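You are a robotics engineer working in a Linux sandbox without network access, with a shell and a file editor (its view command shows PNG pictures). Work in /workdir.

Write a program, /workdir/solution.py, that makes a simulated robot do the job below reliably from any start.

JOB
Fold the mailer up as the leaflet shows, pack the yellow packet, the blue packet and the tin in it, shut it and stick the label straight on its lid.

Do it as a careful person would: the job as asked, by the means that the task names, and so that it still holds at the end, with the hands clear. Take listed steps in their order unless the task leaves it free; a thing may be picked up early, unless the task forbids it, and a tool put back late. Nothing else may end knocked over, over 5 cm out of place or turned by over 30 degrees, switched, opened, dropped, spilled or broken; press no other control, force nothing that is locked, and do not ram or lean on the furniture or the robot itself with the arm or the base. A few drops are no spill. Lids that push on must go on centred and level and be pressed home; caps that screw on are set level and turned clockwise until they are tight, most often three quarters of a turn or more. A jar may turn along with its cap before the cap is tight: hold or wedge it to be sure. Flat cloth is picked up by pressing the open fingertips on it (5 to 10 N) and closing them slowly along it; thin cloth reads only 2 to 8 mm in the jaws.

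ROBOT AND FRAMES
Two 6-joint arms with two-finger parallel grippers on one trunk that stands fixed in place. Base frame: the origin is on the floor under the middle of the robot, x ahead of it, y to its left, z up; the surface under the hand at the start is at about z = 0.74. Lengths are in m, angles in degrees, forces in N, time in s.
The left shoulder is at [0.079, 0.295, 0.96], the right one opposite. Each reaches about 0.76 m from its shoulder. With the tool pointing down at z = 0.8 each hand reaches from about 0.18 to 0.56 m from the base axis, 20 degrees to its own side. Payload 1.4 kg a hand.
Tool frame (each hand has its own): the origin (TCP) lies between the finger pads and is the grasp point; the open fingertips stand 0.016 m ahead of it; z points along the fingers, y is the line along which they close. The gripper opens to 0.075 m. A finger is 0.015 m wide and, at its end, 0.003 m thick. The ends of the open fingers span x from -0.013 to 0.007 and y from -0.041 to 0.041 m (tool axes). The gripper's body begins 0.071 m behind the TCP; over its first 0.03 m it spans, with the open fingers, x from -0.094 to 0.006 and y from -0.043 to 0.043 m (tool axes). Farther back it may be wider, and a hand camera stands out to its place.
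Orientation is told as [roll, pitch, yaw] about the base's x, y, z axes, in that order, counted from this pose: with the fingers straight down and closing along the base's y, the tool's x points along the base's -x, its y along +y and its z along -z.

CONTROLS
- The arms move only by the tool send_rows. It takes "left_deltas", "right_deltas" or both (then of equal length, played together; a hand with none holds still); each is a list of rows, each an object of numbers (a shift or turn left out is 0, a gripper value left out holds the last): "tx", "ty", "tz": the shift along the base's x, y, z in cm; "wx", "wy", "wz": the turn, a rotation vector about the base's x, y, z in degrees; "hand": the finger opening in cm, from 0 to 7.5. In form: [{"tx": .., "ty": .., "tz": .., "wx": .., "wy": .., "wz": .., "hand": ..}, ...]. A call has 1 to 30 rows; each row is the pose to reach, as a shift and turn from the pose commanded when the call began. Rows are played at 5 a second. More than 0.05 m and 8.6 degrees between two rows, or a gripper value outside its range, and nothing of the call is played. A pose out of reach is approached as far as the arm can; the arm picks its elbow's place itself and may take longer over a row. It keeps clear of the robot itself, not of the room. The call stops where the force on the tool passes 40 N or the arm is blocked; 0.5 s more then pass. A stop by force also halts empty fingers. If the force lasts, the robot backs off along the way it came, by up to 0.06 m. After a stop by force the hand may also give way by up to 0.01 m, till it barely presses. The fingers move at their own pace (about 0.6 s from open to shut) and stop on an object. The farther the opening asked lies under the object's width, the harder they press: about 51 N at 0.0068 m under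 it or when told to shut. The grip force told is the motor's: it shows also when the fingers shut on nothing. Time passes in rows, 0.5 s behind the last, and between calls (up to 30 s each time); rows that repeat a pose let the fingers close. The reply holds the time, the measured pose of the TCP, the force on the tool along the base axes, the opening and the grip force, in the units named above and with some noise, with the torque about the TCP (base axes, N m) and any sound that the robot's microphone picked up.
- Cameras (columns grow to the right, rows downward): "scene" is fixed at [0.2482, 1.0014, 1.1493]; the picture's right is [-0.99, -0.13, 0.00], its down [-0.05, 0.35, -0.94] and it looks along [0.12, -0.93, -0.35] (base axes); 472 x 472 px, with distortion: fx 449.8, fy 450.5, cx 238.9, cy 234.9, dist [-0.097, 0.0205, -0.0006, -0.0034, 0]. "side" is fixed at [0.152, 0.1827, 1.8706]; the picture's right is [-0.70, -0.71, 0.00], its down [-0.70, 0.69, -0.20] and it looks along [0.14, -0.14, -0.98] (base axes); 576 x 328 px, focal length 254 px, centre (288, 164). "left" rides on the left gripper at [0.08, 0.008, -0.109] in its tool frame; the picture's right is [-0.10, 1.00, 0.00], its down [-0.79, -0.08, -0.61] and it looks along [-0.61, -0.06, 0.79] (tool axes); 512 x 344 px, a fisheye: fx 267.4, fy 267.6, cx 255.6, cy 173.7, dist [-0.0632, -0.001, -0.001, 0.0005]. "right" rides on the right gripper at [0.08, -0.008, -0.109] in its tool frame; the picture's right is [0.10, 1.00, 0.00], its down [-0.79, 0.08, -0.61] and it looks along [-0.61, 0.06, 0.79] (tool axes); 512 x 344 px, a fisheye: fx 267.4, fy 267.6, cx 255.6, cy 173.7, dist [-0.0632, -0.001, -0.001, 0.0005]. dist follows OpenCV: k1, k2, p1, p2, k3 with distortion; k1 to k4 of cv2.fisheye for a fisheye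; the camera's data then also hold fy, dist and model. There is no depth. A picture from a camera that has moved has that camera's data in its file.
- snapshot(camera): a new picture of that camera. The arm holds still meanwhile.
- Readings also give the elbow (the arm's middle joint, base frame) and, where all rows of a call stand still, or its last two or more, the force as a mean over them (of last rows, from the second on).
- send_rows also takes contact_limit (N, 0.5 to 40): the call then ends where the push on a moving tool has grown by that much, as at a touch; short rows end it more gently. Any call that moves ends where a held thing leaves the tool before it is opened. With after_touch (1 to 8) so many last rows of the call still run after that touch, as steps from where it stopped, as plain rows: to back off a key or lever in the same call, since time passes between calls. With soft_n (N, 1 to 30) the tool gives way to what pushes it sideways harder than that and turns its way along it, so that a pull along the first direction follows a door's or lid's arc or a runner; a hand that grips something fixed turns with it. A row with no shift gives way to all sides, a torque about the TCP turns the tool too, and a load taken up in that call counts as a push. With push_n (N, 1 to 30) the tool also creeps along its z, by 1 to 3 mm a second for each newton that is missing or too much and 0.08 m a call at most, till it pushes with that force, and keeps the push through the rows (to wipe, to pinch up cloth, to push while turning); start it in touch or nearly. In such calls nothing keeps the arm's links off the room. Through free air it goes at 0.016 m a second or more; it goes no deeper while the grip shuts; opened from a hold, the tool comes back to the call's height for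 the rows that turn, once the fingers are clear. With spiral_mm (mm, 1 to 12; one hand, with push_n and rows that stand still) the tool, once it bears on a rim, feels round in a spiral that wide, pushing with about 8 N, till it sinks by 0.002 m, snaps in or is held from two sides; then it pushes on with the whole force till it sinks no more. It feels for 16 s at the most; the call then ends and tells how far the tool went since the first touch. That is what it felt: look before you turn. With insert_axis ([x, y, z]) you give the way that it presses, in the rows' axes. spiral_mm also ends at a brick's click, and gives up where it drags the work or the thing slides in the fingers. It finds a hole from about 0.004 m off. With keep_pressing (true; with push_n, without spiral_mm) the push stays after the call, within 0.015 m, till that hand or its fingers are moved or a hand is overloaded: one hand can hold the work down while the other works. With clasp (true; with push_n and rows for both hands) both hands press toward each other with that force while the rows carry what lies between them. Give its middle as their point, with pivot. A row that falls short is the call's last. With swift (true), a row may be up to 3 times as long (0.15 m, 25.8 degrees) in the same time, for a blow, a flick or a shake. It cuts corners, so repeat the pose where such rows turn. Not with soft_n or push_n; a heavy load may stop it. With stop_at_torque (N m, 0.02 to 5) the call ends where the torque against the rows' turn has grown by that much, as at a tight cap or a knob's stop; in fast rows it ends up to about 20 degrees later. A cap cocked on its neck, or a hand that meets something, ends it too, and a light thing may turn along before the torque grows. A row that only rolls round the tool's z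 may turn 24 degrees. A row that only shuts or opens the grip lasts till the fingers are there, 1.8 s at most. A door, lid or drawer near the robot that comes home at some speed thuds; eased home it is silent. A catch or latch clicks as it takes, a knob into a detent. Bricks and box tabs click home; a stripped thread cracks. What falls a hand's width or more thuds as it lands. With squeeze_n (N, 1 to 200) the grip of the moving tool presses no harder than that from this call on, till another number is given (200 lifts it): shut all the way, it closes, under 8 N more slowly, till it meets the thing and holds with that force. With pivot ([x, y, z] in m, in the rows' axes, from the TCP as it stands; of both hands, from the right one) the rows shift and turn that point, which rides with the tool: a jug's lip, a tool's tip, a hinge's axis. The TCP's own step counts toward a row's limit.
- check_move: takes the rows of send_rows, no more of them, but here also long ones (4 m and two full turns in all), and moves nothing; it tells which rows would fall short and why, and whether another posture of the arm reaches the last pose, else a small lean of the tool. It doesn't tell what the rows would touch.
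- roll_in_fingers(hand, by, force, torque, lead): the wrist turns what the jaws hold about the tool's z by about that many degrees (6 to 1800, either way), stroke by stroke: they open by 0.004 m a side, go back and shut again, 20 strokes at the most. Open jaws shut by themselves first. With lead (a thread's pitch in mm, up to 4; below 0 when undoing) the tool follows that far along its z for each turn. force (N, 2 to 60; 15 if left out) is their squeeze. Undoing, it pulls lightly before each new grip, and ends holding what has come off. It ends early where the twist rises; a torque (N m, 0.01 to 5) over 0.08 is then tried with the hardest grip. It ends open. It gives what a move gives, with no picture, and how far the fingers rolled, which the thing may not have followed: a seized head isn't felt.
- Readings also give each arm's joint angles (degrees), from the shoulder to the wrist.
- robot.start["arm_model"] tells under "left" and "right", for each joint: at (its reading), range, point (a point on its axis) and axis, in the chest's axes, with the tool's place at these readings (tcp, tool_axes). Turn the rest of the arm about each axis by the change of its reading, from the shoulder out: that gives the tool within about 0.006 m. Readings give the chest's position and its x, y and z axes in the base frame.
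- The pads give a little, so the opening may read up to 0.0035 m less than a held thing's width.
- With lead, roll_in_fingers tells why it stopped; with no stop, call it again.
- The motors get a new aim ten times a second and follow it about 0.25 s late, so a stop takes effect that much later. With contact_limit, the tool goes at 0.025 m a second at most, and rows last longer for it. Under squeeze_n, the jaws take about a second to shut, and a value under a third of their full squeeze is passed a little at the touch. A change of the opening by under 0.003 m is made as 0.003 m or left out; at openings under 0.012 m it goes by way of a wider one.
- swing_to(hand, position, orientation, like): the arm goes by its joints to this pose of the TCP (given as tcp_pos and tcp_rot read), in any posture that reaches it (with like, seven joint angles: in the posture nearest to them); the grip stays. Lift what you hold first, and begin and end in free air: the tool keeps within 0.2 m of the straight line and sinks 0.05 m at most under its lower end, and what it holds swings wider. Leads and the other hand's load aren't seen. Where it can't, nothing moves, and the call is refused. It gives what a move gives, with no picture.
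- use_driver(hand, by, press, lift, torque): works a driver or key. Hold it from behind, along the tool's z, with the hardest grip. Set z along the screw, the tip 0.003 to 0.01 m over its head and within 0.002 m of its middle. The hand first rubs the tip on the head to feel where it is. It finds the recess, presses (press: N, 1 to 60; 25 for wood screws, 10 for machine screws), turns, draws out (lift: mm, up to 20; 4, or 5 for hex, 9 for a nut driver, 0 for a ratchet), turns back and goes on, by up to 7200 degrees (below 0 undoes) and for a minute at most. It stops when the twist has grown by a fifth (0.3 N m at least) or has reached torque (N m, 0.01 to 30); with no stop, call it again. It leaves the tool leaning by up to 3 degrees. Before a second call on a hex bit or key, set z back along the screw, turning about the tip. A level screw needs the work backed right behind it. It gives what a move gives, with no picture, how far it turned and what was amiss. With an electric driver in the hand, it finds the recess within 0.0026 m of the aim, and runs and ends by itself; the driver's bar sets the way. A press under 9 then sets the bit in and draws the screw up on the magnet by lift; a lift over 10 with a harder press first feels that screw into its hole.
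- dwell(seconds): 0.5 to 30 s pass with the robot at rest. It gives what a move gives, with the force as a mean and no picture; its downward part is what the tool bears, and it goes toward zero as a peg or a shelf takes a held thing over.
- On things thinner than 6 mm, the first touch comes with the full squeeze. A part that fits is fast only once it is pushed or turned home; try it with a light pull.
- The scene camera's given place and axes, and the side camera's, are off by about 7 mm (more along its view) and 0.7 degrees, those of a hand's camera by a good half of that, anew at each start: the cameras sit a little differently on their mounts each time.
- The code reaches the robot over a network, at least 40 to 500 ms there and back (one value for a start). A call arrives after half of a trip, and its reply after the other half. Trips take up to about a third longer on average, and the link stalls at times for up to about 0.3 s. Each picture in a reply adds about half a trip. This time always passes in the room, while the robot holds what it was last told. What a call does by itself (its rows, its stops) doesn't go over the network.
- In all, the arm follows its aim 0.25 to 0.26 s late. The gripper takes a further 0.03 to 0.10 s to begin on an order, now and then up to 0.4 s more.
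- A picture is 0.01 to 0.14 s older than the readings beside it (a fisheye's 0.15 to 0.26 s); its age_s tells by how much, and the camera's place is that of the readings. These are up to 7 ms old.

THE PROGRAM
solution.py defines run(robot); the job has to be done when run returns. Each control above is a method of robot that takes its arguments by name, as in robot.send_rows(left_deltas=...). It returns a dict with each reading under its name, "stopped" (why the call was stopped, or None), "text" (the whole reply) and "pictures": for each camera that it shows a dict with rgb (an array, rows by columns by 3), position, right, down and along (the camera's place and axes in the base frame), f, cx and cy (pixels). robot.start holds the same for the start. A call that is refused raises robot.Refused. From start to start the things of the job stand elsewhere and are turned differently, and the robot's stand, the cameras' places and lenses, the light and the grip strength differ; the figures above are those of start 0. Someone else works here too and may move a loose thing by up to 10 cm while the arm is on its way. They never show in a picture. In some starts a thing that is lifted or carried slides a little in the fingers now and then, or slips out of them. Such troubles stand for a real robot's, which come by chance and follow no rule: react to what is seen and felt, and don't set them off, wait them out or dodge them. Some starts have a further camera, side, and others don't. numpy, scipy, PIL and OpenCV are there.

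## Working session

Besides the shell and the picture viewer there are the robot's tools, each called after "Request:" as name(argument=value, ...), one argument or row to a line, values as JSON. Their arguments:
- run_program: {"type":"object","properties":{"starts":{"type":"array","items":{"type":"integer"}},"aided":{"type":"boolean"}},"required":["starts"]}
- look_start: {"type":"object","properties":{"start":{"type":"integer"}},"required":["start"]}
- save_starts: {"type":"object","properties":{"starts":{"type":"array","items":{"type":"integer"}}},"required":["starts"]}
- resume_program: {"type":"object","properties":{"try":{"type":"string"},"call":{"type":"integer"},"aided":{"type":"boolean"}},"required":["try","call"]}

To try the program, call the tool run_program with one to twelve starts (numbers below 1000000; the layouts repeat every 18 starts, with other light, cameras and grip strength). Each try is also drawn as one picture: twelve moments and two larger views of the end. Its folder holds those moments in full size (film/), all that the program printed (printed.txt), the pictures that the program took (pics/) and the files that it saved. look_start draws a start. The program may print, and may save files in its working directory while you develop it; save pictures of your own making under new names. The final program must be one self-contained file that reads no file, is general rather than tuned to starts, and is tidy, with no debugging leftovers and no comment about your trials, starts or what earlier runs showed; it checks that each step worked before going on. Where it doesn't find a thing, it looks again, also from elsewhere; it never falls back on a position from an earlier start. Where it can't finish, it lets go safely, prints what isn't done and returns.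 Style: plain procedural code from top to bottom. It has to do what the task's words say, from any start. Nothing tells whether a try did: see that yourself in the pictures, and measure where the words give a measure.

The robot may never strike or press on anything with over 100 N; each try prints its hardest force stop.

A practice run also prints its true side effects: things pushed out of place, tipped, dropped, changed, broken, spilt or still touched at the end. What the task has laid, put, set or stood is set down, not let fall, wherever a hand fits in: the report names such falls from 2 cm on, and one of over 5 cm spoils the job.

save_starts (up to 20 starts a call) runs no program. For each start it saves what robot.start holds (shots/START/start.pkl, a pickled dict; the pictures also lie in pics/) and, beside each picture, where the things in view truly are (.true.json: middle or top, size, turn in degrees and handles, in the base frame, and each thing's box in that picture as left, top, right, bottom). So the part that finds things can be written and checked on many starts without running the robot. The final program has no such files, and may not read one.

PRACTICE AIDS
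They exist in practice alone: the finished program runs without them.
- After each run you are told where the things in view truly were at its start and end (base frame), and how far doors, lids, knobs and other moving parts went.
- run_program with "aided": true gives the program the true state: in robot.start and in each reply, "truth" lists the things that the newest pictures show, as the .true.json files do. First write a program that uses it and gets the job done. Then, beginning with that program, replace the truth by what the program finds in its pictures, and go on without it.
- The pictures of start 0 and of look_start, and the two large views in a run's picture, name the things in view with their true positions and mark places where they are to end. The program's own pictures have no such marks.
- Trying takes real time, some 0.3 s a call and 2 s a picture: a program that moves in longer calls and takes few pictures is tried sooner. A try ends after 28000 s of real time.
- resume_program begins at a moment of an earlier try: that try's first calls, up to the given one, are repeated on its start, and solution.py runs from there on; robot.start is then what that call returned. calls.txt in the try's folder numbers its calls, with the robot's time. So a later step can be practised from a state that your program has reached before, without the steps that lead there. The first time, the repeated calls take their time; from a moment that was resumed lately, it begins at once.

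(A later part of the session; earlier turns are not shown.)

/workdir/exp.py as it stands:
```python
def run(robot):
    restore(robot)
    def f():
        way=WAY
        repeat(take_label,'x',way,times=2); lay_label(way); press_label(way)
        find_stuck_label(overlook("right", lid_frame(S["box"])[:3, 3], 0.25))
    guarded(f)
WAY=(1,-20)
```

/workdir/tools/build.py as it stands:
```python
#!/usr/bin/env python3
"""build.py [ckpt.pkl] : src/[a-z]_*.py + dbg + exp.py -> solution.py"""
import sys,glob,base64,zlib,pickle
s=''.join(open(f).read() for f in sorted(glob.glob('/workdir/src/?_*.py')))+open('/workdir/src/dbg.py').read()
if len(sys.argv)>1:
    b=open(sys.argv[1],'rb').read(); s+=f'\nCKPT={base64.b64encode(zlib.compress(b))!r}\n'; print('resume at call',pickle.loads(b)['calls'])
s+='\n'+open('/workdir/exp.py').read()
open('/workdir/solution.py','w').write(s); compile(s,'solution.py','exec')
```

```bash
cd /workdir; cat src/f_label.py src/g_run.py src/dbg.py; cat tmp/exp_full.py
```

```text
# ---------------------------------------------------------------- the label

FREE = 72  # mm of the label that stick out of the jaws


def label_pose(frame, way, y, z, pitch, opening=0, finger=-1, down=0):
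    """A waypoint for the finger on the label's sticky side (-1) or on its face (1); way is the tool's roll and skew."""
    R = turn((1, 0, 0), -pitch) @ turn(UP, way[1]) @ axes((0, 1, 0), (way[0], 0, 0))
    return frame @ tool((0, y, z), R, (0, finger * np.sign(R[1, 1]) * opening / 2, 16)), -down * UP, opening


def lid_frame(box):
    return box @ pose(p=(0.012, 0.003, 0.075))


def label_ease(box, way):
    """How well within reach the label can be taken and laid this way."""
    taking = [label_pose(S["feeder"], way, y, z, 76, opening)[0] for y, z, opening in ((-51, 45, OPEN), (-51, -13, OPEN), (-28, 10, 0), (30, 110, 0))]
    laying = [label_pose(lid_frame(box), way, *values)[0] for values in ((10, 77, 60), (-22, 9, 60), (-22, 9, 90, 30), (22, 0, 95, 44, 1), (8, 40, 90, 75, 1))]
    stand = min((from_block(centres, (0, 0, 0.865), (0.145, 0.45, 0.03)) - radii).min() for centres, radii in (balls("right", T) for T in taking))
    return min(20, stand * 1000 - 12, *(spare("right", T) for T in taking + laying)) - 0.2 * abs(way[1])


LABEL_WAYS = [(roll, skew) for roll in (1, -1) for skew in range(-20, 21, 5)]


def push_mailer(goal):
    """Push the shut mailer to the right with the open left fingers."""
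    R, start = lean(0, 45), S["box"]
    use_tip("left")
    glide("left", at((-165, 0, 150), lean(0, 40)), 70)
    go("left", at((-120, 0, 25), R), rest=0)
    go("left", [between(start, goal, s) @ tool((-90, 0, 25), R) for s in np.linspace(0, 1, 6)], step=0.012)
    S["box"] = goal
    go("left", [at((-120, 0, 40), R), at((-165, 0, 150), lean(0, 40))])


def draw_label_out(way, slid):
    """With a fingertip on its face, draw a label that has slid back so many mm out over the feeder's edge again."""
    def on_top(y, z, down=0):
        return label_pose(S["feeder"], way, y, z, 76, 0, 1, down)

    go("right", on_top(slid - 5, 45), rest=0)
    go("right", on_top(slid - 5, 10), step=0.012, rest=0)
    go("right", [on_top(slid - 5, 0), on_top(slid - 5, 0, 6), on_top(-7, 0, 6), on_top(-7, 0), on_top(-7, 10)], step=0.002, rest=0)
    go("right", on_top(-7, 45))


def take_label(way):
    """Hook the label's overhanging end up with one finger, pinch it with the other, and peel it off the feeder."""
    def near(y, z, opening=OPEN):
        return label_pose(place, way, y, z, 76, opening)

    use_tip("right")
    place = S["feeder"]
    glide("right", near(-51, 45)[0], OPEN)
    view = look("right")
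    fits = [fit_label(view, place @ pose(p=(0, y, 0))) for y in (0, 0.015, 0.03)]
    place = next((fit for fit in fits if fit is not None), None)
    lab2("hover")  #DBG
    if place is None:
        search_label()
        return False
    slid = apply(inv(S["feeder"]), place[:3, 3])[1] * 1000
    if slid > 7:
        draw_label_out(way, slid)
        return False
    go("right", [near(-51, 30), near(-51, -13)], step=0.008)
    go("right", [near(-41, -13), near(-39, -3)], step=0.002)
    go("right", [near(-36, 2), near(-32.5, 6)], step=0.0015)
    look("right"); lab2("hooked")  #DBG
    go("right", [near(-29.5, 9, 55), near(-27, 10, 34), near(-26, 10, 20)], step=0.001, rest=0)
    go("right", [near(-26, 10, opening) for opening in (15, 10, 5, 0)], rest=4, squeeze_n=200)
    go("right", near(-18, 40, 0), step=0.005, rest=0)
    go("right", [near(10, 70, 0), near(30, 110, 0)], step=0.008, rest=4)
    view = look("right")
    lab2("off")  #DBG
    spots = apply(place, np.array(list(product((-24, -18, -12, 12, 18, 24), (25, 30, 35, 40), [0]))) / 1000)
    print("#DBG spots", np.median(sample(view["light"], project(view, spots))) / np.percentile(view["light"], 70))
    return np.median(sample(view["light"], project(view, spots))) < 0.8 * np.percentile(view["light"], 70)


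def lay_label(way):
    """Set the label's free end on the lid, roll it down, and peel the fingers off it."""
    def place(*values):
        return label_pose(lid_frame(S["box"]), way, *values)

    def swung(angle, radius, lift=0):
        return place(46.5 - radius * cosd(angle), radius * sind(angle) + lift, 60)

    glide("right", swung(60, FREE, 45)[0])
    known = S["box"]
    find_mailer()
    if gap(known, S["box"])[0] < 0.015:  # the earlier pictures were taken from nearer by
        S["box"] = known
    go("right", swung(60, FREE, 25), rest=0)
    lab("above")  #DBG
    go("right", swung(60, FREE, -4), step=0.004)
    go("right", [swung(angle, FREE - less, -less) for angle, less in ((50, 3), (40, 3), (30, 3), (20, 2.5))] + [swung(8, FREE - 3)], step=0.005)
    lab("laid")  #DBG
    go("right", [place(-22, 9, 60 + opening, opening) for opening in range(6, 31, 6)], step=0.005)
    for y in (22, 8):
        go("right", place(y, 7, 92, y + 22, 1), rest=1)
        go("right", [place(y, 0, 95, y + 22, 1, down) for down in (0, 4, 4, 0)], step=0.004, rest=0)
        go("right", place(y, 7, 95, y + 22, 1) if y > 8 else place(y, 0, 95, y + 22, 1, 4))
    go("right", [place(8, 0, 95, opening, 1, 4) for opening in range(33, 76, 3)])
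    go("right", [place(8, 0, 95, 75, 1), place(8, 40, 90, 75, 1)], step=0.006)
    lab("lifted")  #DBG


def press_label(way):
    """Press the label down all along its length."""
    def place(y, z, down=0):
        return label_pose(lid_frame(S["box"]), way, y, z, pitch, 0, 1, down)

    pitch = max((90, 80, 70, 60), key=lambda pitch: min(10, *(spare("right", label_pose(lid_frame(S["box"]), way, y, 0, pitch)[0]) for y in (-40, 40))))
    go("right", place(0, 30), rest=0)
    for y in (0, 10, 20, 30, 40, -10, -20, -30, -40):
        go("right", place(y, 9), rest=0)
        go("right", [place(y, 0), place(y, 0, 5), place(y, 0, 5), place(y, 0), place(y, 9)], step=0.004, rest=0)
    go("right", label_pose(lid_frame(S["box"]), way, 0, 50, 70)[0])
    lab("pressed")  #DBG


def label_mailer():
    search_label()
    glide("right", parked("right"))
    x, y = S["box"][0, 3] + 0.02, max(S["feeder"][1, 3] + 0.21, -0.06)
    goals = [on_table(x, y, yaw) for yaw in (-82, -72, -62)]
    push_mailer(max(goals, key=lambda box: max(label_ease(box, way) for way in LABEL_WAYS)))
    find_mailer()
    glide("left", parked("left"), OPEN)
    checkpoint("pushed")  #DBG
    way = max(LABEL_WAYS, key=lambda way: label_ease(S["box"], way))
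    print("#DBG way", way, label_ease(S["box"], way), flat(S["box"]))
    repeat(take_label, "the label could not be taken off its feeder", way, times=6)
    lay_label(way)
    press_label(way)
    place = find_stuck_label(overlook("right", lid_frame(S["box"])[:3, 3], 0.25))
    glide("right", parked("right"), OPEN)
    if place is None or abs(place[2]) > 6:
        raise Failed("the label does not lie straight on the lid")
    if not locate("lid") or S["angles"]["lid"] < 82:
        raise Failed("the lid is not seen to be shut")


# ---------------------------------------------------------------- the job

def withdraw(hand):
    """Set down a good that is held, let go, and take the hand up and out of the way."""
    S["aim"][hand] = true_pose(hand)
    if hand == "left" and holds_good() and S["grip"][hand] == 0:
        for _ in range(60):
            go(hand, shifted(S["aim"][hand], -0.004 * UP))
            if true_pose(hand)[2, 3] > S["aim"][hand][2, 3] + 0.005:
                break
    go(hand, S["aim"][hand], min(width(hand) + 20, OPEN))
    draw_back(hand, 80)
    glide(hand, shifted(parked(hand), UP * 0.05))


STEPS = (("finding the blank", calibrate), ("finding the goods and the label", set_out), ("making room", clear_goods),
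         ("turning the blank", turn_blank), ("the front and back walls", fold_long_walls), ("turning the mailer", face_robot),
         ("the side walls", fold_sides), ("packing", pack), ("the lid's flaps", fold_flaps), ("shutting", shut), ("the label", label_mailer))


def run(robot):
    start_up(robot)
    for i, (_, step) in enumerate(STEPS):
        try:
            step()
            checkpoint(step.__name__)  #DBG
        except (Failed, robot.Refused) as trouble:
            print(f"Stopped because {trouble}. Not done: {', '.join(name for name, _ in STEPS[i:])}.")
            for hand in HANDS:
                with suppress(Failed, robot.Refused):
                    withdraw(hand)
            return
    print("The mailer is folded, packed, shut and labelled.")


import pickle
np.set_printoptions(precision=4, suppress=True, linewidth=200)
MUTE=[]
def angles(t=None):
    t=t or S['reply'].get('truth') or []
    t=[x for x in t if not(abs(x.get('now',0)-90)<2.6 and ('wall' in x['name'] or 'ear' in x['name']))]
    m=[x for x in t if x['name']=='mailer']
    return ' '.join(f"{''.join(w[0] for w in x['name'].split()[1:]) if x['name']!='mailer lid' else 'lid'}={x['now']:.0f}" for x in t if abs(x.get('now',0))>2.5 and not any(k in x['name'] for k in MUTE))+(" |%.0f %.0f %.0f %.0f t%.0f"%(*np.array(m[0]['centre'])*1000,m[0]['yaw'],m[0]['tilt']) if m else '')
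def sh(h,tag=''):
    pt=S['tip'][h]*1000
    f=lambda T:apply(inv(S['box'])@T,np.array(pt)/1000)*1000
    j=lambda v,n=0:','.join('%.*f'%(n,x) for x in v)
    print(tag,h[0],'t%.0f'%S['reply']['clock'],j(f(true_pose(h))),'e',j(f(true_pose(h))-f(S['aim'][h])),'F',j(force(h)@S['box'][:3,:3]),'w%.1f'%width(h),angles())
def dump():
    print('STATE',repr({k:{h:np.round(S[k][h],6).tolist() for h in HANDS} for k in ('offset','mount','slack','sent','aim')}|{'box':np.round(S['box'],6).tolist()}))
import base64, zlib
class Counter:
    def __init__(s,r,n=0): s.r=r; s.n=n; s.start=r.start; s.Refused=r.Refused
    def __getattr__(s,k):
        f=getattr(s.r,k)
        def g(**kw):
            s.n+=1; o=f(**kw)
            for l in o.get('text','').splitlines():
                if l and not l.startswith(('left_','right_','clock','chest','truth','right joints','left joints','stops so far','taken','picture','scene','left:','right:')): print('!!',l[:170])
            if 'truth' in o: S['truth']=o['truth']; S['truths']=S.get('truths',[])[-3:]+[o['truth']]
            return o
        return g
def checkpoint(name):
    if name in('calibrate','turn_blank') and S.get('truth') is not None:
        B=tbox() if name=='turn_blank' else S.get('t0')
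        if B is not None: S['tcorr']=S['box']@inv(B)
    st={k:v for k,v in S.items() if k not in ('robot',)}; st['calls']=S['robot'].n
    st['reply']={k:v for k,v in S['reply'].items() if k!='pictures'}
    pickle.dump(st,open(f'ck_{name}.pkl','wb')); print('CK',name,S['robot'].n)
def restore(robot):
    S.clear(); S.update(pickle.loads(zlib.decompress(base64.b64decode(CKPT)))); S['robot']=Counter(robot,S['calls'])
    S.setdefault('clicks',0); S.setdefault('grip',{h:float(np.clip(round(width(h)),0,75)) for h in HANDS}); S.setdefault('push',{h:np.zeros(3) for h in HANDS}); S.setdefault('tip',{h:np.array([0,0,.016]) for h in HANDS})

def FB(*f): return S['box'][:3,:3]@np.array(f,float)
def tip(h): return apply(inv(S['box'])@true_pose(h),S['tip'][h])*1000
def tbox():
    m=[x for x in S.get('truth') or [] if x['name']=='mailer']
    return on_table(*m[0]['centre'][:2],m[0]['yaw']) if m else None
def sync():
    if 'tcorr' not in S: S['tcorr']=S['box']@inv(tbox())
    if tbox() is not None: S['box']=S['tcorr']@tbox()
def ang(n): return [x['now'] for x in S.get('truth') or [] if x['name']=='mailer '+n]
def fest(h):
    """force at the tip from the joints' deflection, box frame"""
    q=ik(h,read_pose(h))[0]; qc=ik(h,S['sent'][h])[0]; J=jacobian(h,q,apply(read_pose(h),S['tip'][h]))[:,:3]
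    w=1/(LAG*STIFFNESS); return np.linalg.lstsq(J*w[:,None],(qc-q)*STIFFNESS*w,rcond=None)[0]@S['box'][:3,:3]
def both(paths,grips=None,**o): return move({h:joint_path(h,S['aim'][h],T) for h,T in paths.items()},grips,**o)
def A(): return angles().split('|')[0]
def cen(n):
    r=[x['centre'] for x in S['truth'] if x['name']=='mailer '+n]
    return np.array(r[0]) if r else np.full(3,np.nan)
def guard(mm=25):
    m=[x for x in S['truth'] if x['name']=='mailer']; b=S['box']; sync()
    if m and (m[0]['tilt']>6 or gap(b,S['box'])[0]>mm/1000): raise Failed('box moved')
def tnames(): return {x['name']:x for x in S.get('truth') or []}
def dbg_place(name,place):
    c=[x for x in S.get('truth') or [] if x['name']==name.split()[-1]]
    if not c: print('see',name,np.round(flat(place),3)); return
    t=min(c,key=lambda x:np.hypot(*(place[:2,3]-x['centre'][:2]))); T=S.get('tcorr',np.eye(4))@on_table(*t['centre'][:2],t['yaw']); d=flat(inv(T)@place)
    print('see',name,np.round(flat(place),3),'err %.0f,%.0f,%.1f'%(d[0]*1000,d[1]*1000,wrap(2*d[2])/2))
TN={'front':'front wall','back':'back wall','tuck':'tuck flap','lid':'lid'}|{f'{h} {a}':f'{h} {b}' for h in HANDS for a,b in (('front ear','front ear'),('back ear','back ear'),('wing','lid wing'),('outer','outer wall'),('top','wall top'),('inner','inner wall'))}
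def seen(views,unsure,state,doubt,share):
    import time
    tr={}
    for t in S.get('truths',[])[-len(views):]: tr.update({x['name']:x for x in t})
    S['nloc']=S.get('nloc',0)+1; m=tr.get('mailer') or tr.get('mailer inside'); e=''
    if m:
        d=flat(inv(S.get('tcorr',np.eye(4))@on_table(*m['centre'][:2],m['yaw']))@on_table(*state[:3])); e='err %.1f,%.1f,%.1f t%s'%(d[0]*1000,d[1]*1000,d[2],m.get('tilt'))
    mv=flat(inv(S['box'])@on_table(*state[:3]))
    print('LOC',S['nloc'],'t%.0f'%S['reply']['clock'],'share %.2f doubt %.1f moved %.0f,%.0f,%.0f'%(share,doubt[:2].max()*1000,mv[0]*1000,mv[1]*1000,mv[2]),e,' '.join('%s %.0f(%.0f)/%.0f'%(n,state[3+HINGES.index(n)],doubt[3+HINGES.index(n)],tr.get('mailer '+TN[n],{}).get('now',np.nan)) for n in unsure))
    pickle.dump(dict(views=[{k:v for k,v in w.items() if k not in('light','tint','pink','evidence')} for w in views],white=S['white'],box=S['box'],angles=dict(S['angles']),unsure=unsure,truth=tr,tcorr=S.get('tcorr'),state=state),open('loc%02d.pkl'%S['nloc'],'wb'))
    if 0:
        state=state.copy(); bad=[]
        if np.hypot(*d[:2])>.006 or abs(d[2])>3 or share<.55 or doubt[:2].max()>.003: state[:3]=flat(S['tcorr']@on_table(*m['centre'][:2],m['yaw'])); bad.append('pose'); share=1; doubt=doubt*0
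        for i,n in enumerate(HINGES):
            t=tr.get('mailer '+TN[n],{}).get('now')
            if t is not None and n in unsure and abs(t-state[3+i])>10: state[3+i]=t; bad.append(n)
        off=['%s %.0f/%.0f'%(n,S['angles'].get(n,0),tr['mailer '+TN[n]]['now']) for n in HINGES if n not in unsure and 'mailer '+TN[n] in tr and abs(tr['mailer '+TN[n]]['now']-S['angles'].get(n,0))>8]
        if bad or off: print('   SUBST',bad,'OFF',off)
        if m.get('tilt',0)>20: raise Failed('tipped')
    return state,doubt,share
def lab(tag):
    look('right'); t=[x for x in S.get('truth') or [] if x['name']=='label']; B=tbox()
    print('label',tag,'t%.0f w%.2f'%(S['reply']['clock'],width('right')),' '.join(f"{x['centre']} {np.round(apply(inv(B),x['centre'])*1000) if B is not None else ''} yaw {x['yaw']}/{flat(B)[2] if B is not None else 0:.0f} tilt {x['tilt']} {x['foot_top_z']}" for x in t))

def dbg_rows(rows):
    for h,r in rows.items():
        m,T=min(((spare(h,x[0]),x[0]) for x in r),key=lambda a:a[0])
        if m<0: print('LIMIT',h,'%.0f'%m,np.round(np.degrees(ik(h,T)[0])))
def s2(h,t):
    a=[ang(h+' '+n)[0] if ang(h+' '+n) else np.nan for n in('outer wall','wall top','inner wall')]; c=np.cumsum(a); m=tnames().get('mailer')
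    e=tip_place(h)-apply(inv(S['box'])@S['aim'][h],S['tip'][h])*1000
    print(t,'t%.0f w%.1f'%(S['reply']['clock'],width(h)),*a,'X%.1f z%.1f'%(90.8+cosd(c)@[73.08,6.6,73.9],1.5+sind(c)@[73.08,6.6,73.9]),'F%.0f,%.0f,%.0f'%tuple(force(h)@S['box'][:3,:3]),'e%.0f,%.0f,%.0f'%tuple(e),'|%.0f %.0f %.0f t%.0f'%(*np.array(m['centre'][:2])*1000,m['yaw'],m['tilt']) if m else '')
import builtins
def print(*a,**k):
    if __import__('os').environ.get('DRY'): return builtins.print(*a,**k)
    with open('log.txt','a') as f: builtins.print(*a,file=f,**k)
def guarded(f):
    import traceback
    try: f()
    except Exception as e: print(traceback.format_exc()[-700:]); builtins.print('FAILED',repr(e)[:150],'t',S['reply']['clock'])
def lab2(tag):
    t=[x for x in S.get('truth') or [] if x['name']=='label']; F=S['feeder']; R=inv(F)@true_pose('right'); w=width('right'); sg=np.sign(R[1,1])
    n,f=(apply(R,(0,k*sg*w/2000,.016))*1000 for k in(-1,1))
    if t and 'l0' not in S: S['l0']=on_table(*t[0]['centre'][:2],t[0]['yaw'])
    print(tag,'t%.0f w%.1f near %.0f,%.1f,%.1f far %.0f,%.0f'%(S['reply']['clock'],w,*n,*f[1:]),*(['lab',np.round(apply(inv(S['l0']),t[0]['centre'])*1000-[0,0,75]),t[0]['yaw'],t[0]['tilt'],np.round(np.array(t[0]['foot_top_z'])*1000-815)] if t else []))
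def stages():
    for _,f in STEPS[4:]: f()
_run,_start_up=run,start_up
def start_up(robot):
    _start_up(robot); S['truth']=robot.start.get('truth'); S['t0']=tbox()
def run(robot):
    guarded(lambda:_run(Counter(robot)))
    builtins.print([l for l in open('log.txt').read().splitlines() if l.startswith(('Stopped','The mailer'))],'t',S['reply']['clock'])
```

```bash
cd /workdir; ls runs | tail -15; sed -i 's/^WAY=.*/WAY=(1,0)/' exp.py; python3 tools/build.py runs/072_start151/ck_pushed.pkl
```

```text
071_start138
071_start139
071_start140
071_start141
072_start142
072_start143
072_start147
072_start150
072_start151
072_start152
072_start153
072_start154
072_start155
072_start156
073_start151
resume at call 538
```

Request:
resume_program(
  try="072_start151",
  call=538,
  aided=true,
)

```text
start 151: the program ran to its end; ended at 1256 s after 53 calls; force stops 0; side effects: none; picture: runs/074_start151/film.png
truly, at the start (base frame, m): mailer middle [0.32, 0.102, 0.741], turned -121.0 degrees; packet middle [0.285, 0.443, 0.748], turned 44.0 degrees; mailer inside top [0.324, 0.1, 0.743], turned -121.0 degrees; packet middle [0.414, 0.452, 0.748], turned -63.0 degrees; tin middle [0.599, 0.262, 0.748], turned -149.0 degrees; label middle [0.261, -0.335, 0.815], turned -97.0 degrees; mailer left front ear middle [0.301, 0.243, 0.741], turned to -0.0 degrees (shut 90.0, open 0.0); mailer right outer wall middle [0.255, -0.007, 0.741], turned to -0.0 degrees (shut 90.0, open 0.0); mailer right wall top middle [0.234, -0.042, 0.741], turned to 0.0 degrees (shut 90.0, open 0.0); mailer right back ear middle [0.339, -0.039, 0.741], turned to 0.0 degrees (shut 90.0, open 0.0); mailer right front ear middle [0.187, 0.052, 0.741], turned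 to -0.0 degrees (shut 90.0, open 0.0); mailer left wall top middle [0.406, 0.245, 0.741], turned to 0.0 degrees (shut 90.0, open 0.0); mailer right inner wall middle [0.214, -0.075, 0.741], turned to 0.0 degrees (shut 90.0, open 0.0); mailer left inner wall middle [0.427, 0.279, 0.741], turned to 0.0 degrees (shut 90.0, open 0.0); mailer left outer wall middle [0.386, 0.211, 0.741], turned to -0.0 degrees (shut 90.0, open 0.0); mailer back wall middle [0.398, 0.055, 0.741], turned to -0.0 degrees (shut 90.0, open 0.0)
truly, at the end (base frame, m): label middle [0.451, -0.061, 0.814], turned -80.0 degrees; mailer lid middle [0.444, -0.049, 0.812], turned to 91.5 degrees (shut 90.0, open 0.0); mailer right wall top middle [0.459, -0.136, 0.815], turned to 88.6 degrees (shut 90.0, open 0.0); mailer left wall top middle [0.429, 0.037, 0.815], turned to 88.6 degrees (shut 90.0, open 0.0); mailer front wall middle [0.39, -0.059, 0.778], turned to 89.3 degrees (shut 90.0, open 0.0); mailer tuck flap middle [0.393, -0.059, 0.777], turned to 88.2 degrees (shut 90.0, open 0.0); mailer right lid wing middle [0.46, -0.124, 0.785], turned to 96.6 degrees (shut 90.0, open 0.0); mailer back wall middle [0.497, -0.04, 0.778], turned to 91.0 degrees (shut 90.0, open 0.0); mailer right inner wall middle [0.459, -0.132, 0.779], turned to 90.9 degrees (shut 90.0, open 0.0); mailer right outer wall middle [0.46, -0.139, 0.778], turned to 89.6 degrees (shut 90.0, open 0.0); mailer left inner wall middle [0.429, 0.033, 0.779], turned to 90.8 degrees (shut 90.0, open 0.0); mailer left outer wall middle [0.428, 0.04, 0.778], turned to 89.6 degrees (shut 90.0, open 0.0); label feeder middle [0.298, -0.34, 0.777], turned -97.0 degrees; leaflet middle [0.824, 0.096, 0.873], turned -83.0 degrees
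truly, parts that move: mailer left front ear turns from 90 (shut) to 0 (open) degrees: -0 at the start, -0 to -0 on the way, -0 at the end; mailer right outer wall turns from 90 (shut) to 0 (open) degrees: -0 at the start, -0 to 89.6 on the way, 89.6 at the end; mailer right wall top turns from 90 (shut) to 0 (open) degrees: 0 at the start, 0 to 88.8 on the way, 88.6 at the end; mailer right back ear turns from 90 (shut) to 0 (open) degrees: 0 at the start, 0 to 0 on the way, 0 at the end; mailer right front ear turns from 90 (shut) to 0 (open) degrees: -0 at the start, -0 to 89.5 on the way, 89.5 at the end; mailer left wall top turns from 90 (shut) to 0 (open) degrees: 0 at the start, 0 to 88.7 on the way, 88.6 at the end; mailer right inner wall turns from 90 (shut) to 0 (open) degrees: 0 at the start, 0 to 90.9 on the way, 90.9 at the end; mailer left inner wall turns from 90 (shut) to 0 (open) degrees: 0 at the start, 0 to 90.8 on the way, 90.8 at the end
```

```bash
cd /workdir; cat runs/074_start151/log.txt | cut -c1-220; ls runs/074_start151/pics | tail
```

```text
#DBG fit_label 0.9516129032258065 [-1.6604  1.9155  1.9684]
#DBG fit_label 0.967741935483871 [-1.6149  1.8678  2.0416]
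#DBG fit_label 0.967741935483871 [-1.6603  1.8647  2.0098]
hover t1140 w74.8 near -1,-51.0,45.7 far 22,64 lab [ 0.  0. -0.] -97.0 0 [-1.  1.]
hooked t1150 w74.8 near -1,-31.0,7.0 far 42,25 lab [ 1.  4. 12.] -97.0 0 [ 0. 23.]
off t1167 w0.3 near -1,32.0,111.3 far 32,111 lab [-0. 35. 83.] -97.0 77 [ 39. 127.]
#DBG spots 0.47379074
LOC 46 t1172 share 0.93 doubt 1.6 moved -1,1,0 err -1.7,0.8,0.2 t0 
label above t1176 w0.30 [0.466, -0.057, 0.877] [ 12.  26. 137.] yaw -80.0/-80 tilt 63 [0.836, 0.917]
label laid t1184 w0.30 [0.453, -0.06, 0.828] [12. 13. 88.] yaw -80.0/-80 tilt 1 [0.815, 0.842]
label lifted t1206 w75.00 [0.452, -0.061, 0.814] [13.  6. 74.] yaw -80.0/-80 tilt 2 [0.812, 0.816]
label pressed t1250 w0.00 [0.451, -0.061, 0.814] [13.  5. 74.] yaw -80.0/-80 tilt 3 [0.812, 0.816]
#DBG stuck 0.97581553 [0.0158 0.0108 0.    ]
615_right.json
615_right.png
618_right.json
618_right.png
628_right.json
628_right.png
650_right.json
650_right.png
652_right.json
652_right.png
```

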